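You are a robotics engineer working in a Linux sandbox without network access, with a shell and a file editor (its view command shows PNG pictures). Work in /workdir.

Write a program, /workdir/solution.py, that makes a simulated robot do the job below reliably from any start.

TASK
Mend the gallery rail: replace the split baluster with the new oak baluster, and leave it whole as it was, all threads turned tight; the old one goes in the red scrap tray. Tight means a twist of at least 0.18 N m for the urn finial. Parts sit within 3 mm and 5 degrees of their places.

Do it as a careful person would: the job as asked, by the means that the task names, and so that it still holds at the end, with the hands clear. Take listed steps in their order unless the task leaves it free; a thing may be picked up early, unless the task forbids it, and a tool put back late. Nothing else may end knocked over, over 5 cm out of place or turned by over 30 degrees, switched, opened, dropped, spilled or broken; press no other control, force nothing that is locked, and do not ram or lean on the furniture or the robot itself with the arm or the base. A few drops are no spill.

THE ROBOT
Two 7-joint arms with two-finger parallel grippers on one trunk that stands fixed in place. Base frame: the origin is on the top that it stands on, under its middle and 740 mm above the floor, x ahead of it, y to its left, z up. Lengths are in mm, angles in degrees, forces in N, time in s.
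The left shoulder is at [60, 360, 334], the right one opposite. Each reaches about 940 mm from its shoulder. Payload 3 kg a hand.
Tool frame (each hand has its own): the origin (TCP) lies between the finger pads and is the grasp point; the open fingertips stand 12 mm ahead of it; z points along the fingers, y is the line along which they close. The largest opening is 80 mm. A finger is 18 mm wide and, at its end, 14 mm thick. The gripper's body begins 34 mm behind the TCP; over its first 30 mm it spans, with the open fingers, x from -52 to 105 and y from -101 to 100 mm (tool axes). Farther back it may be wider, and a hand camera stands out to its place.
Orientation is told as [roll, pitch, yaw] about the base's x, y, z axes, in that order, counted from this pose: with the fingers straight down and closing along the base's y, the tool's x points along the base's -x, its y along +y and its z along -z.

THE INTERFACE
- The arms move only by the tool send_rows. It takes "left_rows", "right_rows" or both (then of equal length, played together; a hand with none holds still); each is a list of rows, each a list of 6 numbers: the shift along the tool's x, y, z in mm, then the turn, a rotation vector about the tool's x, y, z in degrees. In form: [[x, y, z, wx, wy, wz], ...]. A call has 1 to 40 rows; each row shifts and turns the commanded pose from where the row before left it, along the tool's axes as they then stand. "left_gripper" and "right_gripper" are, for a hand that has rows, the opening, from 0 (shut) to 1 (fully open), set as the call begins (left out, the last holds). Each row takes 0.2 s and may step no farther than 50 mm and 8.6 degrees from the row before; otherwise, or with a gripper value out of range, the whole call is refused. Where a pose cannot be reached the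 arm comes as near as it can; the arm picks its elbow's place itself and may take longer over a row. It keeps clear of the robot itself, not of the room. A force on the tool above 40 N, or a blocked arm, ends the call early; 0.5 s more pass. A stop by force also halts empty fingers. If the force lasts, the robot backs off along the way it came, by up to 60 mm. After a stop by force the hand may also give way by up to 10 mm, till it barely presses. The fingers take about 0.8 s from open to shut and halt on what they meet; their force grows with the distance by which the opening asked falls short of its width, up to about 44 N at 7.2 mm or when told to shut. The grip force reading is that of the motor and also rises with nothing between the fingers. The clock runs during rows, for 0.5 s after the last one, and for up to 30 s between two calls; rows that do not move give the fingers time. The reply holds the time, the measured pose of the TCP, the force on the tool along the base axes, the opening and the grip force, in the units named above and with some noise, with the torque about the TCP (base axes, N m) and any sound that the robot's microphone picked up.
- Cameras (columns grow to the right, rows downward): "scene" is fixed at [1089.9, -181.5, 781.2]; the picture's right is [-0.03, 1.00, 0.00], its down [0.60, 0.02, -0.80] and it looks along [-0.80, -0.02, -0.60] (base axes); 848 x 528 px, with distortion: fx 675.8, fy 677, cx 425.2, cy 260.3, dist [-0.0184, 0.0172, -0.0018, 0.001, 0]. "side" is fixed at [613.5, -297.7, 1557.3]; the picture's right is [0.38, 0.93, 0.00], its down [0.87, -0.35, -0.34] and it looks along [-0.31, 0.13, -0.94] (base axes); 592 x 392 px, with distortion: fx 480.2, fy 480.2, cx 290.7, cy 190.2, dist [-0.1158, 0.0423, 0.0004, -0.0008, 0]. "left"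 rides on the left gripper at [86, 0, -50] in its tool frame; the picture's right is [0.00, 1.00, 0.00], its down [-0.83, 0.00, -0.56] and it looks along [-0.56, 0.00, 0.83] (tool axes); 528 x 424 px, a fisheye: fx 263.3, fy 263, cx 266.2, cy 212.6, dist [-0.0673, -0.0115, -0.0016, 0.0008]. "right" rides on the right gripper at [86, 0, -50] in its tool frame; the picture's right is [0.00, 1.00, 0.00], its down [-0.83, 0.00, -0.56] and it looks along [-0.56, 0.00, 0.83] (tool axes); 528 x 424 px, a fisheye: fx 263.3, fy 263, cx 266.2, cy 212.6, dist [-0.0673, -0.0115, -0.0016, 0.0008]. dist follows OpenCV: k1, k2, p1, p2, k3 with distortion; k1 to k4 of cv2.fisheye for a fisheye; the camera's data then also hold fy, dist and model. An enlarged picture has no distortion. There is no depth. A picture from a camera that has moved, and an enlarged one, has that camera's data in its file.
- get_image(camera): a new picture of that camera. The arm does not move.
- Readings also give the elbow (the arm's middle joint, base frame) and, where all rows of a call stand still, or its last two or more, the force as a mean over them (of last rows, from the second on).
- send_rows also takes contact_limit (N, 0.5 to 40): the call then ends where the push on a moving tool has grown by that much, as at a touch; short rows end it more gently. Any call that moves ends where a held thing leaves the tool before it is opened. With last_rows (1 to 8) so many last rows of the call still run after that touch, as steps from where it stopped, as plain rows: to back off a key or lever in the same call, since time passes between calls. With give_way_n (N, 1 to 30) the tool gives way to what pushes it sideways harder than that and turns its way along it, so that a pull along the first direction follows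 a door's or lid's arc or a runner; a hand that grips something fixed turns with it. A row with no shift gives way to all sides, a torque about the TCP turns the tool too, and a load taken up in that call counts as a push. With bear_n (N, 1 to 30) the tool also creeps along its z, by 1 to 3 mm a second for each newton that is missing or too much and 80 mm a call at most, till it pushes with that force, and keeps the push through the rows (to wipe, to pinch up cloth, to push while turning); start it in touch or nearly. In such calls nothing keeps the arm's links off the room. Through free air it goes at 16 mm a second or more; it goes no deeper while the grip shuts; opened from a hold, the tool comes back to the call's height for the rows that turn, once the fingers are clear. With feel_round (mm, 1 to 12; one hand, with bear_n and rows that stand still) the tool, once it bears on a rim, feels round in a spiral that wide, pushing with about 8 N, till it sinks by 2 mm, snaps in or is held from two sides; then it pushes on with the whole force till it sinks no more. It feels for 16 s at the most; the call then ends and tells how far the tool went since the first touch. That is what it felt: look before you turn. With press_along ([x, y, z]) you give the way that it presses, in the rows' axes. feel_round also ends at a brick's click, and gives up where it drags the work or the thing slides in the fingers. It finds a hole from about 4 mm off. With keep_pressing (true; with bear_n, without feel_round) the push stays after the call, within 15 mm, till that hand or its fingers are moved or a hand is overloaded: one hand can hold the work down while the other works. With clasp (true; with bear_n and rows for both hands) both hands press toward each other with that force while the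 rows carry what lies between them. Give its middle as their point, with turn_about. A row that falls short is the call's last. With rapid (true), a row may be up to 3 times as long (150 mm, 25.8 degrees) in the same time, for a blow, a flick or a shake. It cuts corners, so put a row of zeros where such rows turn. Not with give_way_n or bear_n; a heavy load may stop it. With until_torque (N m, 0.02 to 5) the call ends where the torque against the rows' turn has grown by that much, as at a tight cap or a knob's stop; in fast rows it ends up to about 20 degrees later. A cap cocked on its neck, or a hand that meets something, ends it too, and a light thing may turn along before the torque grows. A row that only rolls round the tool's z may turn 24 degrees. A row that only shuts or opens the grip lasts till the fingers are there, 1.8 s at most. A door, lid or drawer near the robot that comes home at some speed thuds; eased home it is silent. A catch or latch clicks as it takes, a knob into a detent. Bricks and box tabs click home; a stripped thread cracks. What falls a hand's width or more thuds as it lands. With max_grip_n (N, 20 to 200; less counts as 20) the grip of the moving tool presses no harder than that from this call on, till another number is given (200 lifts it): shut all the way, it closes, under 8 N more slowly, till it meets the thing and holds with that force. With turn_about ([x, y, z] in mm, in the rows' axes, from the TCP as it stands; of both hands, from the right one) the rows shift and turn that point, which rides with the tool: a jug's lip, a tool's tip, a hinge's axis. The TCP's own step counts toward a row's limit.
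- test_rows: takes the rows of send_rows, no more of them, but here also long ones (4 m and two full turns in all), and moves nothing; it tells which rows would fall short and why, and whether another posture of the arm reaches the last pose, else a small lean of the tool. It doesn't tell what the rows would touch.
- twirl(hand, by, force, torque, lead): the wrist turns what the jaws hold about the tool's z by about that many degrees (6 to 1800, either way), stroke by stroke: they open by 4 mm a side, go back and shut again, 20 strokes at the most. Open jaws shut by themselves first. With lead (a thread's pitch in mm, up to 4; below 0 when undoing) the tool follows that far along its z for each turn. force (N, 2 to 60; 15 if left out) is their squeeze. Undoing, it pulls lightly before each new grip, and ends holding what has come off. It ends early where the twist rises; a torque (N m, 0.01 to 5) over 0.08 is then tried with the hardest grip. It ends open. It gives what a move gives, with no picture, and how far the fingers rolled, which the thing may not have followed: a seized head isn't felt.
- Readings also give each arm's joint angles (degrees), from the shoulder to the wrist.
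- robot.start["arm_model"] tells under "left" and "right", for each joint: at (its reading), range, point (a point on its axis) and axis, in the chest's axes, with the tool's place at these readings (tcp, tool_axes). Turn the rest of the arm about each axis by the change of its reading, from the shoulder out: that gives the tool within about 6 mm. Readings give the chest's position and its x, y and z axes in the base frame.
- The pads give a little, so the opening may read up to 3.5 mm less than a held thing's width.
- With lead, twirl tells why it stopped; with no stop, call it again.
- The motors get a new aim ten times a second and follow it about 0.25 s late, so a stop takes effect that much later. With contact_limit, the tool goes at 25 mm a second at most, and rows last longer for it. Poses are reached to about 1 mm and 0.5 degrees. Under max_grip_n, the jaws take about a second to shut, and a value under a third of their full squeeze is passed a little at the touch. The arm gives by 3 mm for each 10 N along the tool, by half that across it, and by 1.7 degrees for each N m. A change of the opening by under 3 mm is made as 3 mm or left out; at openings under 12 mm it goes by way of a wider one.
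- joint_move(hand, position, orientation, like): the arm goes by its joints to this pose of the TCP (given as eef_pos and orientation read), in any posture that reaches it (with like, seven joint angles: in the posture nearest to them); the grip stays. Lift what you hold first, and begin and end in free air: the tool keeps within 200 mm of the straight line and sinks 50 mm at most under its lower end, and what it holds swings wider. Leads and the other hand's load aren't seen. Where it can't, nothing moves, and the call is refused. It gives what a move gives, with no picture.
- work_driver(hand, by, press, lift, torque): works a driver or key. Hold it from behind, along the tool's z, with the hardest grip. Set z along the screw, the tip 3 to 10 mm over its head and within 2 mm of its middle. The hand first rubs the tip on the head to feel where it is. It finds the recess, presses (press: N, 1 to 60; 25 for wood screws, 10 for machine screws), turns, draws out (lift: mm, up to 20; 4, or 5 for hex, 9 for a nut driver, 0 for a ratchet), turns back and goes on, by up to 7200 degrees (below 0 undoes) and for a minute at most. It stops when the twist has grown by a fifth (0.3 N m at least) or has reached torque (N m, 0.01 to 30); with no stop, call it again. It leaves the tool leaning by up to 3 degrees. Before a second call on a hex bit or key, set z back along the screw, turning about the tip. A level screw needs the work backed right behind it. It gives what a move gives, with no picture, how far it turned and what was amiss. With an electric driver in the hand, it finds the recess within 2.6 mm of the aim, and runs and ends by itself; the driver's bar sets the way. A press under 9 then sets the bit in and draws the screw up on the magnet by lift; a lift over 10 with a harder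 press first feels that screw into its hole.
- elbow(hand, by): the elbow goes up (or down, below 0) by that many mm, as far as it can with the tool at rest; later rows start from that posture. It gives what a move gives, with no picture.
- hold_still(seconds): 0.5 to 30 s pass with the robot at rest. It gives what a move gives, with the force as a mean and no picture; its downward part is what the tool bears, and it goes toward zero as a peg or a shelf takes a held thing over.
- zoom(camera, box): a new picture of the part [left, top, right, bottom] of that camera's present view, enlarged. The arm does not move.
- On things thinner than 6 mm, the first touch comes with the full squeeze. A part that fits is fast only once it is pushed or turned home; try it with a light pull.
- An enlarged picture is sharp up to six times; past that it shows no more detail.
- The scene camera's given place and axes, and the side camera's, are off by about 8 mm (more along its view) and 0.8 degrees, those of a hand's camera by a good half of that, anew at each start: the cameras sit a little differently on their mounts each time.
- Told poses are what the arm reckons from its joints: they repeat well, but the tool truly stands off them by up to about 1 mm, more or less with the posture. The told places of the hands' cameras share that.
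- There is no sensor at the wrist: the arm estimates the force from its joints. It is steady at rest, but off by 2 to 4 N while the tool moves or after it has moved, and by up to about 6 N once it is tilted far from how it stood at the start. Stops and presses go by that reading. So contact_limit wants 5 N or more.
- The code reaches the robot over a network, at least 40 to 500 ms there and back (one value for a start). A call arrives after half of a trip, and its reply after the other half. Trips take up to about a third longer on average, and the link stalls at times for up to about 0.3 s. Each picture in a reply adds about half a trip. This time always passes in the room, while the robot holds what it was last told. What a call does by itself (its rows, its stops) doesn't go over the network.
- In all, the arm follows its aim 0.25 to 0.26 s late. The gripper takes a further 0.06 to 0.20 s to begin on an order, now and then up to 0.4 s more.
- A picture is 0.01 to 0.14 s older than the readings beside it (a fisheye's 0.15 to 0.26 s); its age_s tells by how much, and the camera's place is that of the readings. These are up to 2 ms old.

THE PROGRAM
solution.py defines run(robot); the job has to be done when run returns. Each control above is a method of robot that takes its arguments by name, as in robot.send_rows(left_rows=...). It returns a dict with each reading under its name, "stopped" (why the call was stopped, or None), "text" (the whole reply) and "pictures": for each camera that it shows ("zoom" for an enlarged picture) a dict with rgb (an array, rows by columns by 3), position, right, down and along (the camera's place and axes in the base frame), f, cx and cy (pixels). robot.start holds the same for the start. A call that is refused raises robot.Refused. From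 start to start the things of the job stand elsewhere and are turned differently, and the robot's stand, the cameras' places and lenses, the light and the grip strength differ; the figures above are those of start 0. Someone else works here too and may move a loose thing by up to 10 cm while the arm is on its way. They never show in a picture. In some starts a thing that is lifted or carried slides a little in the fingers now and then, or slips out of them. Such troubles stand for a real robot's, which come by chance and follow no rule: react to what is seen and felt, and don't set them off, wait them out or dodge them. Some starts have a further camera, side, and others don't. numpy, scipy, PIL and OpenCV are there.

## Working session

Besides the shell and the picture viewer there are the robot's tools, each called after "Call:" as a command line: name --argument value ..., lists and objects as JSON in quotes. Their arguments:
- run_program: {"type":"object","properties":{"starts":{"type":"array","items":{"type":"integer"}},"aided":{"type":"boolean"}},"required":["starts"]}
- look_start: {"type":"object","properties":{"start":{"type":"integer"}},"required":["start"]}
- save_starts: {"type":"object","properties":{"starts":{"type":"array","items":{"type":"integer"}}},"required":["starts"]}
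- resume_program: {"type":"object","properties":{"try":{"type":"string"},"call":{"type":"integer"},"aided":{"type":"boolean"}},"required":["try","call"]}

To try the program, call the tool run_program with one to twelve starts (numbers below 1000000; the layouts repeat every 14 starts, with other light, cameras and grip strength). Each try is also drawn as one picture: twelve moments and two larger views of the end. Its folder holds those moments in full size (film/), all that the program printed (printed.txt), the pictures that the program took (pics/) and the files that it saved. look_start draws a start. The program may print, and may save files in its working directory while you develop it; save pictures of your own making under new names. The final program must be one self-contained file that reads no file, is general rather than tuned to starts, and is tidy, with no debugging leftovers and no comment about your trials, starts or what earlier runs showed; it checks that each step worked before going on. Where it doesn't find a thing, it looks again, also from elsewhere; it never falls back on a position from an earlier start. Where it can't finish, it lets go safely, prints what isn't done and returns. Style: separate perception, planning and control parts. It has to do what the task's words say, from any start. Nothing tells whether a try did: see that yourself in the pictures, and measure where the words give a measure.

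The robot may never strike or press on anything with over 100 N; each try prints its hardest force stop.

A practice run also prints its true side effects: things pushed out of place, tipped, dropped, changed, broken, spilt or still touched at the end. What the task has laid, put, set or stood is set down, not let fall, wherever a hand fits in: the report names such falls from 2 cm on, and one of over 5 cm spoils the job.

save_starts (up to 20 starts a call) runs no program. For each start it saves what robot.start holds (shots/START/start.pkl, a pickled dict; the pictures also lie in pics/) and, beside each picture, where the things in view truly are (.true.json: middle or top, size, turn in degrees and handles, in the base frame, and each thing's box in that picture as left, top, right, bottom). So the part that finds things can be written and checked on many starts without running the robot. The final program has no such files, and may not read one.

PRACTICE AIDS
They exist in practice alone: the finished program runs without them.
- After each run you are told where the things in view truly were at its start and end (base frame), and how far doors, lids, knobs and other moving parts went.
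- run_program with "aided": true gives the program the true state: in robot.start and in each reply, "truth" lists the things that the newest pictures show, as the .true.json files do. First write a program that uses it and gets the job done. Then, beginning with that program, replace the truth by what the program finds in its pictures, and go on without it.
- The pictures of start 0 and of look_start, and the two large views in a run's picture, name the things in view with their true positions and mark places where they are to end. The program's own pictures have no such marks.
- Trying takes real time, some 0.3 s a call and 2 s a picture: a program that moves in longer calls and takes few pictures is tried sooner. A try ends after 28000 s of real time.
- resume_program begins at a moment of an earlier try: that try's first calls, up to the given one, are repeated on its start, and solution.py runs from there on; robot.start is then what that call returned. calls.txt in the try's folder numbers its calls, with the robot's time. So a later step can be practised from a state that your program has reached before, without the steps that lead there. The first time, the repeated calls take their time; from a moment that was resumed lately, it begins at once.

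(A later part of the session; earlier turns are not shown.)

```bash
cd /workdir; ls; ls src dev; wc -l src/*; ls runs | tail -20
```

```text
dev
pics
runs
shots
solution.py
src
start0
dev:
__pycache__
base.py
build.sh
bundle.py
cam.py
dry.py
dry2.py
e1.py
e2.py
e3.py
e4.py
e5.py
ed.py
fake.py
have.json
kin.py
lib.py
log.sh
mont.py
o1.py
o2.py
o3.py
o4.py
o5.py
res.sh
sl.sh
st.py
t1.py
t10.py
t11.py
t12.py
t13.py
t14.py
t15.py
t16.py
t17.py
t18.py
t19.py
t2.py
t21.py
t22.py
t23.py
t24.py
t25.py
t26.py
t27.py
t28.py
t29.py
t3.py
t30.py
t31.py
t32.py
t33.py
t34.py
t4.py
t40.py
t41.py
t5.py
t6.py
t7.py
t8.py
t9.py
tours.py
view
wrap.py
x1.py
x10.py
x12.py
x13.py
x2.py
x3.py
x4.py
x5.py
x6.py
x7.py
x8.py
x9.py

src:
00_head.py
10_models.py
20_sight.py
25_scene.py
30_arm.py
35_plan.py
40_control.py
45_scout.py
47_joiner.py
50_job.py
   160 src/00_head.py
   214 src/10_models.py
   304 src/20_sight.py
   122 src/25_scene.py
   336 src/30_arm.py
   368 src/35_plan.py
   260 src/40_control.py
   302 src/45_scout.py
   248 src/47_joiner.py
   169 src/50_job.py
  2483 total
042_start57
042_start58
043_start55
044_start55
045_start1000
045_start1001
045_start1002
045_start1003
045_start1004
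045_start1005
045_start1006
046_start1007
046_start1008
046_start1009
046_start1010
046_start1011
046_start1012
046_start1013
047_start1007
047_start1009
```

```bash
cd /workdir; cat src/00_head.py src/35_plan.py
```

```text
"""Replace the split baluster of the gallery rail.

The rail is taken apart from the top (finials, top rail, sub rail), the split
baluster is laid in the scrap tray, the new one is set in its mortise, and the
parts go back in the order of the assembly card.

Sections: geometry, part models, perception, planning, control, the job.
Lengths are in mm, angles in degrees, poses are 4 x 4 matrices.
"""
import re
from collections import deque, namedtuple
from contextlib import suppress
from copy import copy
from functools import cached_property
from itertools import product

import cv2
import numpy as np
from scipy import ndimage
from scipy.optimize import least_squares
from scipy.spatial.transform import Rotation

HANDS = ("left", "right")


class Trouble(Exception):
    """A step did not work as planned."""


class NoWay(Trouble):
    """The arm cannot or will not get to a place."""


# =============================================================================
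# Geometry
# =============================================================================

X, Y, Z = np.eye(3)
FINGERS_DOWN = np.diag([-1.0, 1.0, -1.0])
CORNERS = np.array(list(product((-1, 1), repeat=3)))


def pose(position=(0, 0, 0), axes=np.eye(3)):
    T = np.eye(4)
    T[:3, :3], T[:3, 3] = axes, position
    return T


def rotation(vector):
    return Rotation.from_rotvec(vector, degrees=True).as_matrix()


def rotation_vector(R):
    return Rotation.from_matrix(R).as_rotvec(degrees=True)


def turn(axis, angle):
    return pose(axes=rotation(axis * angle))


def flat_pose(x, y, z=0.0, yaw=0.0):
    return pose((x, y, z), rotation(Z * yaw))


def shifted(T, offset):
    return pose(T[:3, 3] + offset, T[:3, :3])


def inverse(T):
    return pose(-T[:3, :3].T @ T[:3, 3], T[:3, :3].T)


def apply(T, points):
    return np.asarray(points, float) @ T[:3, :3].T + T[:3, 3]


def twist(six):
    """The pose given by a shift and a rotation vector."""
    return pose(six[:3], rotation(six[3:]))


def untwist(T):
    return np.r_[T[:3, 3], rotation_vector(T[:3, :3])]


def rigid(T):
    """The same pose, rid of the rounding errors that products pile up."""
    return twist(untwist(T))


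def heading(vector):
    return np.degrees(np.arctan2(vector[1], vector[0]))


def angle_between(a, b):
    return np.degrees(np.arctan2(np.linalg.norm(np.cross(a, b)), np.dot(a, b)))


def unit(v):
    return v / np.maximum(np.linalg.norm(v, axis=-1, keepdims=True), 1e-9)


def tool_down(position, yaw):
    return pose(position, rotation(Z * yaw) @ FINGERS_DOWN)


def interpolate(A, B, step, swing):
    """Poses on the straight way from A (left out) to B."""
    move, spin = B[:3, 3] - A[:3, 3], rotation_vector(A[:3, :3].T @ B[:3, :3])
    count = int(np.ceil(max(np.linalg.norm(move) / step, np.linalg.norm(spin) / swing, 1e-6)))
    return [pose(A[:3, 3] + move * s, A[:3, :3] @ rotation(spin * s))
            for s in np.arange(1, count + 1) / count]


class Boxes:
    """A set of oriented boxes."""

    def __init__(self, centre=(), axes=(), half=()):
        self.centre = np.reshape(centre, (-1, 3))
        self.axes = np.reshape(axes, (-1, 3, 3))
        self.half = np.reshape(half, (-1, 3))

    @classmethod
    def spanning(cls, *spans):
        """Boxes along the axes, each given as (x0, x1, y0, y1, z0, z1)."""
        spans = np.reshape(spans, (-1, 3, 2))
        return cls(spans.mean(2), [np.eye(3)] * len(spans), np.ptp(spans, axis=2) / 2)

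    def __add__(self, other):
        return Boxes(np.r_[self.centre, other.centre], np.r_[self.axes, other.axes],
                     np.r_[self.half, other.half])

    def at(self, T):
        return Boxes(apply(T, self.centre), T[:3, :3] @ self.axes, self.half)

    def distance(self, points):
        """Signed distance of points (..., 3) from each box (..., boxes)."""
        local = (points[..., None, None, :] - self.centre[:, None]) @ self.axes
        out = np.abs(local[..., 0, :]) - self.half
        return np.linalg.norm(np.maximum(out, 0), axis=-1) + np.minimum(out.max(-1), 0)

    def gap(self, poses, other):
        """Lower bound of the distance to other boxes, with these carried to each of the poses."""
        if not len(self.half) or not len(other.half):
            return np.full(len(poses), np.inf)
        axes = poses[:, None, :3, :3] @ self.axes
        centre = self.centre @ poses[:, :3, :3].transpose(0, 2, 1) + poses[:, None, :3, 3]
        offset = (other.centre - centre[:, :, None])[..., None, :]
        overlap = np.abs(axes.transpose(0, 1, 3, 2)[:, :, None] @ other.axes)
        along_own = (np.abs(offset @ axes[:, :, None])[..., 0, :] - self.half[:, None]
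                     - (overlap @ other.half[..., None])[..., 0])
        along_other = (np.abs(offset @ other.axes)[..., 0, :] - other.half
                       - (self.half[:, None, None] @ overlap)[..., 0, :])
        return np.maximum(along_own.max(-1), along_other.max(-1)).min((1, 2))

    def lowest(self, poses):
        """Height of the lowest corner at each of the poses."""
        up = poses[:, 2, :3]
        reach = (np.abs(np.einsum("ni,bij->nbj", up, self.axes)) * self.half).sum(-1)
        return (up @ self.centre.T + poses[:, 2, 3:] - reach).min(1)


# =============================================================================
# Planning: views, grasps and places to park
# =============================================================================

APPROACH = 45.0         # the last straight stretch to a grasp
CARRY_HEIGHT = 80.0     # above all that lies loose
CARRY_COST = 1 / 250    # of each mm that a part is carried, against the score of a posture
FINIAL_GRIP, FINIAL_TIP = 30.0, 26.0   # its height under and over the grasp
FINGER_ROOM = 42.0
HAND_ROOM = {"top rail": 120, "sub rail": 120, "baluster": 160, "tray": 160}   # from the middle, for a tall neighbour
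LEAST_STROKE, LONGEST_STROKE = 24, 150


def viewing_pose(target, bearing, distance, lean=0.0):
    """A tool pose whose camera looks down at the target along a bearing, leaning further from the vertical by lean."""
    T = tool_down((0, 0, 0), bearing) @ turn(Y, -lean)
    sight = rotation(Y * -25) @ Z
    return shifted(T, target - apply(T, CAMERA_ON_TOOL[:3, 3] + sight * distance))


def backed(T, distance):
    return T @ pose(-Z * distance)


def raised(T, height):
    return shifted(T, Z * height)


def all_round(T, step):
    return [turn(Z, angle) @ T for angle in range(0, 360, step)]


def leaning_grasp(height, lean, short=0.0, camera_to_foot=True):
    """On an upright part's axis at that height, the fingers leaning from it and stopping short of it."""
    return backed(pose(Z * height, rotation(Y * -lean)) @ turn(X, 180) @ turn(Z, 180 * camera_to_foot), short)


# grasps: tool poses in the part's axes, for taking it off the frame and putting it on;
# spare_grasps: further ones, for moving it about on the table; symmetry: the turn about its z that leaves it the same;
# width: what the fingers hold; play: how much wider they open; look: where the tool stands to see it, from the grasp;
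# pins: its points that have to meet the frame; entry: how high over its seat they meet it
Handling = namedtuple("Handling", "grasps spare_grasps symmetry width play look pins entry")
RAIL_GRASPS = all_round(tool_down(Z * 15.5, 0) @ turn(Y, 12), 180)
RAIL_LOOK, RAIL_PINS = pose((70, 0, -150)), [X * x for x in STUDS]
SPARE_RAIL_GRASPS = [T for lean in (-20, 25, 40) for T in all_round(tool_down(Z * 16, 0) @ turn(Y, lean), 180)]
END_TO_END = [leaning_grasp(28, 90, 4) @ turn(Z, side) @ turn(Y, lean) for side in (-90, 90) for lean in (0, 25, 45)]
HANDLING = {
    "finial": Handling(all_round(tool_down(Z * FINIAL_GRIP, 0), 30),
                       [T for lean, side in ((36, True), (62, False)) for T in all_round(leaning_grasp(30, lean, 7, side), 45)]
                       + [leaning_grasp(30, lean, 7, side) for lean, side in (
                           (65, True), (90, True), (90, False), (115, False), (135, False))] + END_TO_END,
                       30, 34, 22, pose(-Z * 70), [Z * 0], STUD_TOP - FINIAL_SEAT),
    "top rail": Handling(RAIL_GRASPS, SPARE_RAIL_GRASPS,
                         180, 51, 23, RAIL_LOOK, RAIL_PINS, STUD_TOP - TOP_RAIL_SEAT),
    "sub rail": Handling(RAIL_GRASPS + all_round(tool_down(Z * 14, 0), 180),
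                         SPARE_RAIL_GRASPS + all_round(tool_down(Z * 16.5, 0), 180),
                         180, 40, 24, RAIL_LOOK, RAIL_PINS, STUD_TOP - POST_TOP),
    "baluster": Handling([T for lean in (55, 48) for T in all_round(leaning_grasp(123, lean, 8), 90)],
                         [T for height in (123, 20, 54) for lean, side in ((55, True), (90, True), (90, False), (125, False))
                          for T in all_round(leaning_grasp(height, lean, 7, side), 90)],
                         90, 22, 9, pose(-Z * 90), [Z * 0], BASE_TOP - BALUSTER_SEAT),
}


def handling(part):
    return HANDLING[part.kind.name]


def awkward_grasps(part):
    """A close-set family of grasps, for a part that has fallen where there is little room."""
    if is_rail(part):
        return [T for x, height, lean in product((0, -40, 40), (15, 18), range(-45, 46, 15))
                for T in all_round(tool_down((x, 0, height), 0) @ turn(Y, lean), 180)]
    leans = list(product(range(30, 151, 15), (True, False)))
    if part.kind is BALUSTER_KIND:
        return [T for (height, step), (lean, side), short in product(((20, 90), (123, 90), (54, 30), (68, 30)), leans, (6, 10))
                for T in all_round(leaning_grasp(height, lean, short, side), step)]
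    return ([T for (lean, side), short in product(leans, (4, 9)) for T in all_round(leaning_grasp(30, lean, short, side), 15)]
            + [leaning_grasp(28, 90, 4) @ turn(Z, side) @ turn(Y, lean) for side in (-90, 90) for lean in range(-60, 61, 15)])


# A way to slide a lying part: tool poses and an opening, the point of it that they move, and the directions in which
Hold = namedtuple("Hold", "poses opening point directions")


def sliding_holds(part):
    """Pinches anywhere along a lying part and, unless it would roll away, pushes with the shut tips."""
    level, (_, width, length) = level_with(part, part.pose), np.sort(part.kind.boxes.half.max(0))
    leaning = [T for lean, side in product((0, 12, 24, 36, 50), (True, False))
               for T in all_round(leaning_grasp(0, lean, 0, side), 15)]
    places = [0] if part.kind is FINIAL_KIND else np.linspace(5 - length, length - 5, 11)
    for along, wider in product(places, (0, 10)):
        yield Hold(np.array([backed(level @ pose(X * along) @ T, 8) for T in leaning]),
                   min(handling(part).width + handling(part).play + wider, FULL_OPENING),
                   part.middle, [T[:3, 0] for T in all_round(level, 15)])
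    if part.kind is FINIAL_KIND:
        return
    pushes = [(-X * length, 0)] + [(X * along - Y * width, 90) for along in places[::5]]
    for side, (point, bearing) in product((level, level @ turn(Z, 180)), pushes):
        touch = pose(apply(side, point) * [1, 1, 0], (side @ turn(Z, bearing))[:3, :3])
        yield Hold(np.array([backed(touch @ pose((-behind, 0, 3 + 9 * abs(T[2, 0]))) @ T, 12)
                             for T, behind in product(leaning, (12, 17, 23))]), 0, apply(side, point), [touch[:3, 0]])


def sliding_course(part, point, way):
    """The poses that a lying part goes through while one of its points moves; it swings about the opposite one."""
    lever = 2 * (point - part.middle)
    swing = np.clip(np.degrees(np.cross(lever, way)[2] / (lever @ lever + 1)), -45, 45)
    return np.array([pose(point + way * share) @ turn(Z, swing * share) @ pose(-point) @ part.pose
                     for share in np.linspace(0, 1, 20)])


def width_held(part, grasp):
    end_to_end = abs(grasp[2, 1]) > 0.7
    return 2 * part.kind.boxes.half[0, 2] if end_to_end else handling(part).width


def opening_for(part, grasp):
    return width_held(part, grasp) + handling(part).play


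def is_rail(part):
    return part.kind is TOP_RAIL_KIND or part.kind is SUB_RAIL_KIND


def turns_of(part, T, least_step=0):
    """The poses that look the same as T."""
    return [T @ spin for spin in all_round(pose(), max(handling(part).symmetry, least_step))]


def level_with(part, T):
    """The middle of a part at pose T, with z up and x the way that it is longest."""
    boxes = part.kind.boxes
    longest = T[:3, np.argmax(boxes.half.max(0))]
    return flat_pose(*apply(T, boxes.centre.mean(0)), heading(longest))


def misplacement(part, A, B):
    """How far a part's corners lie apart between two of its poses."""
    corners = part.kind.boxes.centre[0] + part.kind.boxes.half[0] * CORNERS
    return np.linalg.norm(apply(A, corners) - apply(B, corners), axis=1).max()


def way_in(part, T):
    """From where the part is looked at to its grasp T."""
    return [T @ handling(part).look, backed(T, APPROACH), T]


def way_out(part, T, on_frame):
    """From the grasp T into free air."""
    if not on_frame:
        return [raised(T, CARRY_HEIGHT)]
    if part.kind is BALUSTER_KIND:
        return [raised(T, 26), shifted(T, Z * 62 - unit(T[:3, 2] * [1, 1, 0]) * 70)]
    return [raised(T, handling(part).entry + 30)]


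def parking_gap(part, other):
    """Room to leave between two parts on the table, so that the fingers get at either."""
    return 60 if any(thing.kind is BALUSTER_KIND for thing in (part, other)) else FINGER_ROOM


Goal = namedtuple("Goal", "places merit")   # the places of a goal differ only in how the part is turned
Access = namedtuple("Access", "place postures score rolls")
Transfer = namedtuple("Transfer", "arm grasp pick drop")
Slide = namedtuple("Slide", "arm grasp opening pick way outcome")


class Dispatcher:
    """Chooses the arm, the grasp and the goal for moving a part."""

    def __init__(self, planner):
        self.planner, self.scene = planner, planner.scene

    def seat(self, part):
        """A rail goes back the way round that it was, if it can."""
        return [Goal([Place(T, self.scene.frame)], -5.0 * (is_rail(part) and T[0, 0] < 0))
                for T in turns_of(part, part.seat)]

    def scrap_places(self):
        return [Goal([Place(T, self.scene.tray) for T in turns_of(self.scene.split, spot @ resting.pose)], merit)
                for y, yaw, merit in ((0, 0, 0), (15, 0, -0.5), (-15, 0, -0.5), (0, 18, -1), (0, -18, -1))
                for spot in [flat_pose(0, y, TRAY_FLOOR, yaw)] for resting in BALUSTER_KIND.restings]

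    def free_room(self, part):
        """For each grid cell, how far it lies inside the room where a part may be left."""
        scene = self.scene
        room = np.minimum(room_inside(scene.table.bare) - 12, scene.table.inside - 22)
        for other in scene.standing([part]):
            if other.base is not scene.frame:
                room = np.minimum(room, scene.footprint([other]) - parking_gap(part, other))
                if part.kind is FINIAL_KIND:
                    room = np.minimum(room, np.linalg.norm(GRID - other.middle, axis=-1) - HAND_ROOM.get(other.kind.name, 0))
        return room

    def parking(self, part, spacing=55):
        """Places where a part can wait. The best for the sub rail is on the top rail."""
        scene, room = self.scene, self.free_room(part)
        goals = []
        for rank, (size, restings) in enumerate(resting_sizes(part.kind).items()):
            goals += [Goal([Place(T) for resting in restings for T in turns_of(part, spot @ resting, 60)], merit - 10 * rank)
                      for spot, merit in self.spots(room, *size[:2], part.middle, spacing)]
        return goals + [Goal(scene.stacked(part), 8)] * bool(scene.stacked(part))

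    def spots(self, room, length, width, origin, spacing, count=30):
        """Different flat poses at which a rectangle has room, each with its merit, the best first."""
        centres = GRID[::2, ::2][room[::2, ::2] > width / 2]
        yaws = np.arange(0, 180, 5 if length > width else 180)
        points = np.array(list(product(np.linspace(-length, length, 13) / 2, (-width / 2, 0, width / 2), [0])))
        spare = np.transpose([on_grid(room, centres[:, None] + apply(turn(Z, yaw), points)).min(1) for yaw in yaws])
        merit = (np.minimum(spare, 50) / 50 + np.minimum(self.scene.table.depth(centres), 200)[:, None] / 200
                 + (np.minimum(centres[:, 0], 200) / 200 - np.linalg.norm((centres - origin)[:, :2], axis=1) / 400)[:, None])
        merit[spare < 0] = -np.inf
        found = []
        while len(found) < count and np.isfinite(merit).any():
            i, j = np.unravel_index(np.argmax(merit), merit.shape)
            found.append((flat_pose(*centres[i], yaws[j]), merit[i, j]))
            alike = np.abs((yaws - yaws[j] + 90) % 180 - 90) < 20
            merit[np.ix_(np.linalg.norm(centres - centres[i], axis=1) < spacing, alike)] = -np.inf
        return found

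    def parking_with_room_left(self, part):
        """The same, but for a finial first the places that keep room for the rails."""
        scene, roomy = self.scene, []
        if part.kind is FINIAL_KIND and scene.top_rail.base is scene.frame:
            with suppress(Trouble):
                stand_in = Part(scene.top_rail.name, TOP_RAIL_KIND)
                stand_in.put(self.transfer(scene.top_rail, self.parking(scene.top_rail)).drop.place.pose)
                scene.parts.append(stand_in)
                roomy = self.parking(part)
                scene.parts.pop()
        return [Goal(places, merit + 5) for places, merit in roomy] + self.parking(part)

    def stopovers(self, part, goals):
        """Sets of parking places for a part that cannot go to its goal at once.

        First those from where it can, then those from where it gets to these, then all others.
        """
        elsewhere = [goal for goal in self.parking(part) + self.parking(part, 220)
                     if min(misplacement(part, place.pose, part.pose) for place in goal.places) > 30]
        last = self.leading_to(goals, part, handling(part).grasps, elsewhere)
        yield last
        yield self.leading_to(last, part, handling(part).grasps + handling(part).spare_grasps,
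                              [goal for goal in elsewhere if abs(goal.places[0].pose[2, 2] - part.pose[2, 2]) < 0.7])
        yield [Goal(places, merit + self.planner.random.uniform(0, 3)) for places, merit in elsewhere]

    def leading_to(self, goals, part, grasps, candidates, enough=16):
        """The candidate places from which one of these grasps brings a part to one of the goals."""
        onward = [(arm, grasp) for arm, grasp in product(self.planner.arms.values(), grasps)
                  if self.drops(arm, part, grasp, goals, None, 1)]
        found = []
        for places, merit in sorted(candidates, key=lambda goal: -goal.merit):
            usable = [place for place in places if any(self.access(arm, part, place, grasp) for arm, grasp in onward)]
            found += [Goal(usable, merit)] * bool(usable)
            if len(found) == enough:
                break
        return found

    def access(self, arm, part, place, grasp, near=None, spare=0.0):
        """How the arm gets to a part at a place and away with it, or None.

        near: the posture from which the part is brought there
        A parking place has to leave some room to spare, and a thread room to roll.
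        """
        T, on_frame = place.pose @ grasp, place.base is self.scene.frame
        skip, opening = [part] + self.scene.lying_on(part), opening_for(part, grasp)
        parking, lying = place.base is None and place is not part, place.base is None and place is part
        path, load = way_in(part, T) + way_out(part, T, on_frame), part.kind.boxes.at(inverse(grasp))
        if place.base is self.scene.tray and self.planner.hand_gap(path[:1], load, skip)[0] < 10:
            return None
        reaches = self.planner.reaches(arm, path, opening, skip, 2.5, near, load, 2, spare + 10 * parking, 20 * lying)
        found = [Access(place, postures, score - (near is not None and CARRY_COST * arm.length([near, postures[-1]])), (0, 0))
                 for postures, score in reaches]
        if found and on_frame and part.kind is FINIAL_KIND:
            found = found[::len(found) // 12 + 1]
            ranges = self.planner.roll_ranges(arm, [access.postures[2] for access in found], opening, skip)
            found = [access._replace(score=access.score + 1.5 * np.log(min(np.ptp(rolls), LONGEST_STROKE) / 60), rolls=rolls)
                     for access, rolls in zip(found, ranges) if np.ptp(rolls) >= LEAST_STROKE and rolls[1] >= LEAST_STROKE / 2]
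        return max(found, key=lambda access: access.score, default=None)

    def picks(self, part, grasps, spare=0.0):
        """Arms and grasps that get at a part where it is, the best first."""
        found = [(arm, grasp, self.access(arm, part, part, grasp, spare=spare))
                 for arm, grasp in product(self.planner.arms.values(), grasps)]
        return sorted((pick for pick in found if pick[2]), key=lambda pick: -pick[2].score)

    def drops(self, arm, part, grasp, goals, near, enough=5):
        """Ways to bring a part that is held by this grasp to one of the goals, the best first.

        A rail is awkward to swing round, so that counts against a place.
        """
        found = []
        for places, merit in sorted(goals, key=lambda goal: -goal.merit):
            ways = []
            for access in filter(None, (self.access(arm, part, place, grasp, near) for place in places)):
                swing = is_rail(part) * angle_between(access.place.pose[:3, 0], part.pose[:3, 0])
                ways.append(access._replace(score=access.score + merit - swing / 60))
            found += sorted(ways, key=lambda access: -access.score)[:1]
            if len(found) == enough:
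                break
        return sorted(found, key=lambda access: -access.score)

    def transfer(self, part, goals):
        """The best way to take a part up and to bring it to one of the goals."""
        if self.scene.frame in [part.base] + [goal.places[0].base for goal in goals]:
            choices = [(handling(part).grasps, 0)]
        else:
            plain = handling(part).grasps + handling(part).spare_grasps
            choices = [(plain, 0), (plain + awkward_grasps(part), -8)]
        for grasps, spare in choices:
            options = []
            for arm, grasp, pick in self.picks(part, grasps, spare):
                if sum(option.arm is arm for option in options) < (4 if part.kind is FINIAL_KIND else 40):
                    options += [Transfer(arm, grasp, pick, drop)
                                for drop in self.drops(arm, part, grasp, goals, pick.postures[-1])]
            for attempts in (400, 2000):
                best = self.best_with_a_way(part, options, attempts)
                if best:
                    return best
        raise Trouble(f"no way to move the {part.name}")

    def best_with_a_way(self, part, options, attempts):
        """The best of these transfers for which a way is found, a detour counting against it; else None."""
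        best, best_score = None, -np.inf
        for option in sorted(options, key=lambda option: -option.pick.score - option.drop.score)[:10]:
            arm, grasp, pick, drop = option
            ends = [pick.postures[-1], drop.postures[-1]]
            if pick.score + drop.score <= best_score:
                break
            with suppress(NoWay):
                way = self.planner.route(arm, *ends, width_held(part, grasp), part.kind.boxes.at(inverse(grasp)),
                                         [part] + self.scene.lying_on(part), True, attempts)
                score = pick.score + drop.score - CARRY_COST * (arm.length(ends[:1] + way) - arm.length(ends))
                if score > best_score:
                    best, best_score = option, score
        return best

    def ways_into_the_open(self, part, hold):
        """Free slides by a hold that give a part more room: each as its merit, its way and the pose that it ends in."""
        boxes, room, obstacles = part.kind.boxes, np.minimum(self.free_room(part), 30), self.scene.obstacles([part])
        for direction, length in product(hold.directions, (30, 60, 100, 150, 220)):
            course = sliding_course(part, hold.point, direction * length)
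            gaps = boxes.gap(course, obstacles)
            before, after = (apply(T, boxes.centre[-1] + boxes.half[-1] * CORNERS) for T in course[[0, -1]])
            gain = on_grid(room, after).mean() - on_grid(room, before).mean()
            if gaps.min() > min(gaps[0], 3) - 4 and gain > 5 and self.scene.table.depth(after).min() > 40:
                yield gain / 20 - length / 200 + self.planner.random.uniform(), direction * length, course[-1]

    def slide(self, part):
        """A good way to slide a part out from where it cannot be picked up."""
        planner, options, found = self.planner, [], []
        for hold in sliding_holds(part):
            boxes = hand_boxes(hold.opening)
            free = hold.poses[(boxes.lowest(hold.poses) > 0.5) & (planner.hand_gap(hold.poses, boxes) > 1.5)]
            if len(free):
                options += [(*way, free, hold.opening) for way in self.ways_into_the_open(part, hold)]
        for merit, way, outcome, free, opening in sorted(options, key=lambda option: -option[0])[:200]:
            for arm, T in product(planner.arms.values(), planner.random.permutation(free)[:10]):
                path = way_in(part, T) + [shifted(T, way), backed(shifted(T, way), APPROACH)]
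                found += [Slide(arm, inverse(part.pose) @ T, opening, Access(part, postures, score + merit, None), way, outcome)
                          for postures, score in planner.reaches(arm, path, opening, [part], 1.5, spare=-8)[:1]]
            if len(found) > 10:
                break
        if not found:
            raise Trouble(f"no way to get at the {part.name}")
        return max(found, key=lambda slide: slide.pick.score)
```

```bash
cd /workdir; cat src/47_joiner.py src/50_job.py; cat dev/build.sh dev/x9.py dev/x12.py dev/x13.py
```

```text
# =============================================================================
# Control: handling the parts
# =============================================================================

SQUARED_BY_PADS = np.array([1, 0, 1, 0, 1, 0])
PAST_A_HELD_RAIL = (150, -150, 125, -125)   # how far aside the camera sees past it
MOST_TURNS = 10
SNUG, TIGHT = 0.3, 0.22   # N m
NUDGES = [flat_pose(x, y, 0, yaw) for x, y, yaw in (
    (0, 0, 0), (1.3, 0, 0), (-1.3, 0, 0), (0, 1.2, 0), (0, -1.2, 0), (0, 0, 0.4), (0, 0, -0.4), (2.5, 0, 0), (-2.5, 0, 0))]


class Joiner:
    """Takes parts up, sets them down, fits them and turns their threads."""

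    def __init__(self, body, scout):
        self.body, self.scout, self.scene = body, scout, body.scene

    def look_at(self, hand, part, access):
        """Goes to where an access begins and measures the part there."""
        self.body.rest(self.body.other(hand))
        self.body.travel(hand, access.postures[0])
        self.remeasure(hand, part)

    def remeasure(self, hand, part):
        """Measures a part, which has to be about where it was."""
        before = part.pose
        self.scout.measure(hand, part)
        if misplacement(part, before, part.pose) > 12:
            raise Trouble(f"the {part.name} has been moved")

    def approach(self, hand, part, grasp, access):
        """Brings the open fingers round a part."""
        hand.open(opening_for(part, grasp))
        self.look_at(hand, part, access)
        _, near, T = way_in(part, part.pose @ grasp)
        hand.line(near, trim=0.6)
        self.scout.confirm(hand, part)
        hand.way_back = [near]
        hand.glide(T)
        hand.settle([X * 20, -X * 20], 0.4)

    def seize(self, hand, part, grasp):
        offset, base = part.offset, part.base
        miss = untwist(inverse(hand.pose) @ part.pose @ grasp)
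        hand.close()
        part.put(twist(miss * SQUARED_BY_PADS) @ inverse(grasp), hand)
        if not hand.grips(part):
            part.put(offset, base)
            raise Trouble(f"the fingers did not get the {part.name}")

    def take(self, hand, part, grasp, access):
        on_frame = part.base is self.scene.frame
        self.approach(hand, part, grasp, access)
        out, part.tight = way_out(part, hand.aim, on_frame), False
        if on_frame and part.kind is FINIAL_KIND:
            self.unscrew(hand, part, grasp, access)
        else:
            self.seize(hand, part, grasp)
        part.astray = False
        hand.way_back = out
        hand.back_out()
        self.scout.measure_held(hand, part)

    def bring(self, hand, part, access):
        """Carries a held part to its place, and leaves it there."""
        scene, place = self.scene, access.place
        if place.base is scene.tray:
            self.look_at(hand, scene.tray, access)
        elif place.base is scene.top_rail:
            over = hand.arm.tool_at(access.postures[0])[0]
            if self.body.visit(hand, [raised(over @ pose(Y * aside), up) for up, aside in product((0, 50), PAST_A_HELD_RAIL)]):
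                self.remeasure(hand, scene.top_rail)
        self.body.travel(hand, access.postures[-1])
        if place.base is not scene.frame:
            self.set_down(hand, part, place)
        elif part.kind is FINIAL_KIND:
            self.screw_on(hand, part, access)
        else:
            self.fit_in(hand, part, place)
        self.leave(hand, part)

    def leave(self, hand, part):
        hand.open(opening_for(part, inverse(part.pose) @ hand.aim))
        clear = hand.way_back[-1] if part.tight else backed(hand.aim, APPROACH)
        hand.way_back = [backed(clear, FINIAL_TIP if part.kind is FINIAL_KIND else 0)]
        hand.back_out()
        if part.tight:
            self.scout.measure(hand, self.scene.frame)
        self.scout.confirm(hand, part)

    def set_down(self, hand, part, place):
        self.scout.measure_held(hand, part)
        T = place.pose @ inverse(part.offset)
        hand.line(raised(T, 45), trim=0.6)
        hand.way_back = way_out(part, T, False)
        hand.glide(raised(T, 8))
        if not hand.lower(raised(T, -4)) or abs(hand.pose[2, 3] - T[2, 3]) > 4:
            raise Trouble(f"the {part.name} did not come to rest where it should")
        part.put(place.pose)

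    def slide(self, hand, part, slide):
        """Slides a part along the table. It has to be looked for afterwards."""
        hand.open(slide.opening)
        self.look_at(hand, part, slide.pick)
        _, near, T = way_in(part, part.pose @ slide.grasp)
        hand.line(near, trim=0.6)
        hand.way_back = [near]
        hand.glide(T)
        hand.close(20)
        part.put(slide.outcome)
        part.lose()
        hand.line(shifted(T, slide.way), step=5, contact_limit=15)
        hand.open(slide.opening)
        hand.way_back = [backed(hand.aim, APPROACH)]
        hand.back_out()

    def let_go(self, hand):
        """Lowers a held part straight down onto whatever is there, and leaves it."""
        part, start = self.body.held(hand), hand.aim
        hand.line(raised(start, -self.body.load(hand).lowest(start[None])[0] - 4), step=4, contact_limit=7)
        hand.open(hand.opening)
        part.lose()
        hand.way_back = [backed(hand.aim, APPROACH)]

    def fit_in(self, hand, part, place):
        """Lowers a baluster into its mortise, or a rail over the studs. After a miss it aims a little aside."""
        pins, entry = handling(part).pins, handling(part).entry
        for nudge in NUDGES:
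            self.scout.measure_held(hand, part)
            if part.kind is BALUSTER_KIND:
                self.scout.measure(hand, self.scene.frame)
            seat = place.pose @ nudge
            T = seat @ inverse(part.offset)
            for above in way_out(part, T, True)[::-1]:
                hand.line(above, trim=0.6)
            hand.way_back = way_out(part, T, True)
            hand.glide(raised(T, entry + 5))
            hand.settle(apply(part.offset, pins))
            if self.sinks(hand, part, seat, T, entry - 8) and self.sinks(hand, part, seat, T, 0):
                return part.put(place.offset, self.scene.frame)
            hand.back_out()
        raise Trouble(f"the {part.name} does not go into its place")

    def sinks(self, hand, part, seat, T, height):
        """Lowers a held part to a height over its seat; tells whether it got there squarely."""
        hand.lower(raised(T, height or -4.5))
        self.scout.measure_held(hand, part)
        pins = handling(part).pins
        return np.abs(apply(part.pose, pins) - apply(raised(seat, height), pins)).max() < 3

    def stroke(self, hand, access, ahead=0.0):
        """The rolls from the planned grasp at which a forward stroke at a finial begins and ends."""
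        low, high = (hand.room_to_roll(roll, ahead) for roll in access.rolls)
        length = min(high - low, LONGEST_STROKE)
        if length < LEAST_STROKE / 2:
            raise Trouble("there is no room to turn the finial")
        first = np.clip(-length / 2, low, high - length)
        return first, first + length

    def unscrew(self, hand, part, grasp, access):
        """From open fingers round a finial to holding it just over its stud. While it turns, it counts as lost."""
        first, last = self.stroke(hand, access)
        roll, travel = 0.0, max(part.offset[2, 3] - FINIAL_SEAT - 1, 0)
        part.lose()
        hand.open(handling(part).width + 14)
        for needed in THREAD_LENGTH + THREAD_PITCH * np.array([0.6, 2.5, 5]):
            while travel < needed:
                risen = hand.aim[2, 3] - FINIAL_SEAT - FINIAL_GRIP
                hand.roll(last - roll, hand.opening, min(travel, THREAD_LENGTH) - risen)
                hand.roll(first - last, 0)
                roll, travel = first, travel + THREAD_PITCH * (last - first) / 360
            hand.roll(-roll, hand.opening)
            roll, T = 0.0, hand.aim
            hand.settle([Z * 0], 0.5)
            hand.close()
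            part.put(inverse(grasp), hand)
            hand.way_back = [raised(T, 30)]
            if not hand.line(raised(T, 11), step=3, contact_limit=12) and self.scout.stays_down(hand, part):
                return
            part.lose()
            hand.line(T, step=3)
        raise Trouble("the finial does not come off")

    def screw_on(self, hand, part, access):
        self.scout.measure_held(hand, part)
        if angle_between(part.offset[:3, 2], -Z) > 3 or np.hypot(*part.offset[:2, 3]) > 2.5:
            raise Trouble("the finial sits askew in the fingers")
        self.scout.measure(hand, self.scene.frame)
        foot, entry = self.scout.stud_foot(hand, part), handling(part).entry
        first, last = self.stroke(hand, access, hand.aim[2, 3] - foot[2] - FINIAL_GRIP - entry / 2)
        on_axis = tool_down(foot + Z * FINIAL_GRIP, heading(-hand.aim[:3, 0]))
        T = pose(foot, on_axis[:3, :3]) @ pose(-part.offset[:3, 3])
        hand.way_back = way_out(part, T, True)
        hand.line(raised(T, entry + 6), trim=0.6)
        hand.settle([part.offset[:3, 3]])
        if not hand.lower(raised(T, entry - 5)):
            raise Trouble("the finial did not meet its stud")
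        hand.roll(np.clip(last, 0, 40))
        part.lose()
        hand.roll(first - np.clip(last, 0, 40), handling(part).width + 14)
        self.tighten(hand, part, raised(on_axis, THREAD_LENGTH) @ turn(Z, first), last - first)

    def retighten(self, hand, part, grasp, access):
        self.approach(hand, part, grasp, access)
        first, last = self.stroke(hand, access)
        hand.roll(first)
        part.lose()
        self.tighten(hand, part, hand.aim, last - first)
        self.leave(hand, part)

    def tighten(self, hand, part, start, length):
        """Turns a finial down its thread, by strokes that each begin at the pose start, till it proves tight."""
        depth, idle = start[2, 3] - FINIAL_SEAT - FINIAL_GRIP, []
        for turned_so_far in np.arange(length, MOST_TURNS * 360, length):
            snug = hand.twirl(length, SNUG)
            idle.append(hand.twist_felt())
            if snug:
                start = pose((*hand.pose[:2, 3], start[2, 3]), start[:3, :3])
            again = raised(start, -min(THREAD_PITCH * turned_so_far / 360, depth))
            hand.roll_to(again)
            idle.append(hand.twist_felt())
            if snug:
                part.tight = self.bears_twist(hand, np.mean(idle), min(length, 24))
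                if part.tight:
                    return part.put(part.seat, self.scene.frame)
                hand.open(hand.opening)
                hand.roll_to(again)
        part.astray = True
        raise Trouble("the finial does not come tight")

    def bears_twist(self, hand, idle, most_roll):
        """Turns on in small steps, with a grip that slips before the thread can strip; tells whether it stays tight.

        idle: what the twist reads with open fingers
        """
        hand.close(30)
        felt = []
        for _ in range(int(most_roll / 2)):
            hand.roll(2)
            felt.append(hand.twist_felt())
            hand.send([STILL])
            felt.append(hand.twist_felt())
            if len(felt) >= 12 and np.mean(felt[-8:]) - idle > TIGHT:
                return True
        return False


# =============================================================================
# The job
# =============================================================================

MOST_SETBACKS, MOST_IN_A_ROW = 25, 7


class Job:
    """Does whatever step the state of the scene calls for, till none is left."""

    def __init__(self, robot):
        hands = Link(robot).hands
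        self.scene = Scene([hand.arm.foot for hand in hands.values()])
        self.body = Body(hands, self.scene)
        self.dispatcher = Dispatcher(self.body.planner)
        self.scout = Scout(self.body)
        self.joiner = Joiner(self.body, self.scout)
        self.inspected = False
        self.setbacks = []

    def due_steps(self):
        """The steps that can come next, each as its name and a function that does it, the first choice first."""
        scene, body, dispatcher, split = self.scene, self.body, self.dispatcher, self.scene.split
        if split is None:
            return [("find the parts", lambda: self.scout.explore(body.hands[HANDS[len(self.setbacks) % 2]]))]
        for hand in body.hands.values():
            if body.held(hand):
                return [(f"put the {body.held(hand).name} aside", lambda: self.put_aside(hand))]
        for part in scene.parts:
            if part.lost:
                return [(f"find the {part.name}", lambda: self.scout.search(part))]
        missing = sorted((part for part in scene.loose() if part.seat is not None and part is not split),
                         key=lambda part: part.seat[2, 3])
        wrong = [part for part in scene.seated() if part.astray or part is split]
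        lowest = min((part.seat[2, 3] for part in wrong + missing), default=np.inf)
        in_the_way = wrong + [part for part in scene.seated() if part.seat[2, 3] > lowest]
        top = max(in_the_way, key=lambda part: part.seat[2, 3], default=None)
        slack = [part for part in scene.finials if part.base is scene.frame and not part.tight]
        scrap = [(f"scrap the {split.name}", lambda: self.move(split, dispatcher.scrap_places()))] * (not scene.in_tray(split))
        if top is split:
            return scrap
        if top:
            return [(f"take off the {top.name}", lambda: self.move(top, dispatcher.parking_with_room_left(top)))]
        if slack:
            return scrap + [("tighten the finial", lambda: self.retighten(slack[0]))]
        if missing:
            return scrap + [(f"fit the {missing[0].name}", lambda: self.move(missing[0], dispatcher.seat(missing[0])))]
        return scrap or [("check the result", self.inspect)] * (not self.inspected)

    def next_step(self):
        """The step to take now, or None when all is done. One that keeps failing lets another go first."""
        return min(self.due_steps(), key=lambda step: self.setbacks.count(step[0]) // 2, default=None)

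    def ready(self, arm):
        """The hand of an arm, its camera calibrated."""
        hand = self.body.hands[arm.name]
        if not hand.calibrated:
            self.scout.calibrate(hand)
        return hand

    def move(self, part, goals):
        """Brings a part to one of the goals or, where that cannot be done in one go, to a better place on the table."""
        self.inspected = False
        try:
            transfer = self.dispatcher.transfer(part, goals)
        except Trouble:
            self.shift(part, goals)
            raise Trouble(f"the {part.name} needed a stopover")
        self.carry_out(part, transfer)

    def shift(self, part, goals):
        """Carries a part to a better place on the table or, where it cannot be picked up, slides it into the open."""
        for stopovers in filter(None, self.dispatcher.stopovers(part, goals)):
            try:
                transfer = self.dispatcher.transfer(part, stopovers)
            except Trouble:
                continue
            return self.carry_out(part, transfer)
        if part.base:
            raise Trouble(f"no way to move the {part.name}")
        slide = self.dispatcher.slide(part)
        self.joiner.slide(self.ready(slide.arm), part, slide)

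    def carry_out(self, part, transfer):
        arm, grasp, pick, drop = transfer
        hand = self.ready(arm)
        if drop.place.base is self.scene.frame and is_rail(part):
            self.joiner.look_at(hand, self.scene.frame, drop)
        self.joiner.take(hand, part, grasp, pick)
        self.joiner.bring(hand, part, drop)

    def put_aside(self, hand):
        """Parks the part that a hand holds or, where there is no room for it, puts it back in its seat."""
        part, dispatcher = self.body.held(hand), self.dispatcher
        for goals in (dispatcher.parking(part), dispatcher.seat(part)):
            for drop in dispatcher.drops(hand.arm, part, inverse(part.offset), goals, hand.arm.q):
                with suppress(NoWay):
                    return self.joiner.bring(hand, part, drop)
        raise Trouble(f"no place for the {part.name}")

    def retighten(self, part):
        for arm, grasp, pick in self.dispatcher.picks(part, handling(part).grasps):
            return self.joiner.retighten(self.ready(arm), part, grasp, pick)
        raise Trouble("no way to get at the finial")

    def inspect(self):
        self.scout.inspect()
        self.inspected = True

    def recover(self):
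        """Brings both hands into free air after a step has gone wrong."""
        for hand in self.body.hands.values():
            part = self.body.held(hand)
            if part and not hand.grips(part):
                part.lose()
            with suppress(Trouble):
                if not self.body.held(hand):
                    hand.open(hand.opening)
                hand.back_out()
            hand.way_back = []

    def work(self):
        streak = 0
        while len(self.setbacks) < MOST_SETBACKS and streak < MOST_IN_A_ROW:
            step = self.next_step()
            if step is None:
                return
            try:
                print(f"Step: {step[0]}")
                step[1]()
                streak = 0
            except Trouble as trouble:
                print(f"Setback: {trouble}")
                self.setbacks.append(step[0])
                streak += 1
                self.recover()

    def open_points(self):
        """All that is not done."""
        scene = self.scene
        if scene.split is None:
            return ["not all parts found"]
        points = [f"{part.name} not in its place" for part in scene.parts
                  if part.seat is not None and part is not scene.split and (part.base is not scene.frame or part.astray)]
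        points += ["finial not tight" for part in scene.finials if not part.tight]
        points += ["split baluster not in the tray"] * (not scene.in_tray(scene.split))
        return points or ["result not checked"] * (not self.inspected)

    def finish(self):
        """Leaves the hands empty and clear, and tells how the job stands."""
        for hand in self.body.hands.values():
            for attempt in (self.put_aside, self.joiner.let_go):
                if self.body.held(hand):
                    with suppress(Trouble):
                        attempt(hand)
                    self.recover()
        for hand in self.body.hands.values():
            with suppress(Trouble):
                self.body.rest(hand)
        points = self.open_points()
        print(f"Not done: {'; '.join(points)}." if points else "The gallery rail is mended.")


def run(robot):
    job = Job(robot)
    job.work()
    job.finish()
#!/bin/bash
# build.sh            -> final file ; build.sh dev/x.py -> dev build with wrapper and experiment
cd /workdir
if [ -z "$1" ]; then cat src/*.py > solution.py; else cat src/*.py dev/wrap.py "$1" > solution.py; fi
python3 -c "import ast;ast.parse(open('/workdir/solution.py').read())" && wc -l solution.py
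def run(robot):
    global MOST_SETBACKS
    MOST_SETBACKS=12
    job=Job(Spy(robot)); job.work(); job.finish()
def scenario(job,part,yaw,gap):
    sc,d=job.scene,job.dispatcher; rest=part.kind.restings[-1]; half={'finial':27,'baluster':11}.get(part.kind.name,26)
    for side in sorted((1,-1),key=lambda s:-(sc.frame.pose[:3,1]*s)[0]):
      for x in (0,-60,60,-120,120):
        spot=sc.frame.pose@flat_pose(x,side*(34+half+gap+95),0,yaw); spot[2,3]=0
        if part.kind.boxes.gap((spot@rest.pose)[None],sc.obstacles([part]))[0]<25: continue
        try: t=d.transfer(part,[Goal([Place(T) for r in part.kind.restings if r.size==rest.size for T in turns_of(part,spot@r.pose,60)],0)])
        except Trouble: continue
        print('SCENARIO',part.name,x,side); job.carry_out(part,t)
        for far in (95,80,60):
            d.ways_into_the_open=lambda part:[(-side*far*sc.frame.pose[:3,1]*[1,1,0],0)]
            try: g=d.drag(part)
            except Trouble: continue
            finally: del d.ways_into_the_open
            print('  shove',far); job.joiner.drag(job.ready(g.arm),part,g); return
        return
def run(robot):
    global MOST_SETBACKS
    MOST_SETBACKS=16
    job=Job(Spy(robot)); sc=job.scene; todo={'fit the new baluster':(0,6),'fit the top rail':(0,8),'fit the finial':(45,4)}
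    old=Job.next_step
    def nxt(self):
        s=old(self)
        if s and s[0] in todo:
            a=todo.pop(s[0]); part={'fit the new baluster':sc.new,'fit the top rail':sc.top_rail,'fit the finial':sc.finials[0]}[s[0]]
            return ('scenario',lambda:scenario(self,part,*a))
        return s
    Job.next_step=nxt
    job.work(); job.finish()
def run(robot):
    global MOST_SETBACKS
    MOST_SETBACKS=8
    def off(p):
        r=_link(load(robot,p)).readings
        return sum(np.abs(np.array(r[h+'_eef_pos'])-robot.start[h+'_eef_pos']).sum() for h in HANDS)+abs(r['time_s']-robot.start['time_s'])/100
    job=load(robot,min(STATES,key=off)); sc,d=job.scene,job.dispatcher
    part=next(p for p in sc.parts if p.lost); job.scout.search(part)
    L=inverse(sc.frame.pose)@pose(part.middle); side=np.sign(L[1,3]); full=abs(L[1,3])-34-{'baluster':11}.get(part.kind.name,26)
    for far in (full-7,full-15,full-25,full-40):
        d.ways_into_the_open=lambda part:[(-side*far*sc.frame.pose[:3,1]*[1,1,0],0)]
        try: g=d.drag(part)
        except Trouble: continue
        finally: del d.ways_into_the_open
        print('  shove',far,'of',full,'from',part.middle); job.joiner.drag(job.ready(g.arm),part,g); break
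    n=[0]; old=Job.next_step
    def nxt(self):
        if part.base is sc.frame: return None
        if not part.lost: print('   at',part.middle,heading(level_with(part,part.pose)[:3,0]))
        return old(self)
    Job.next_step=nxt
    job.work()
```

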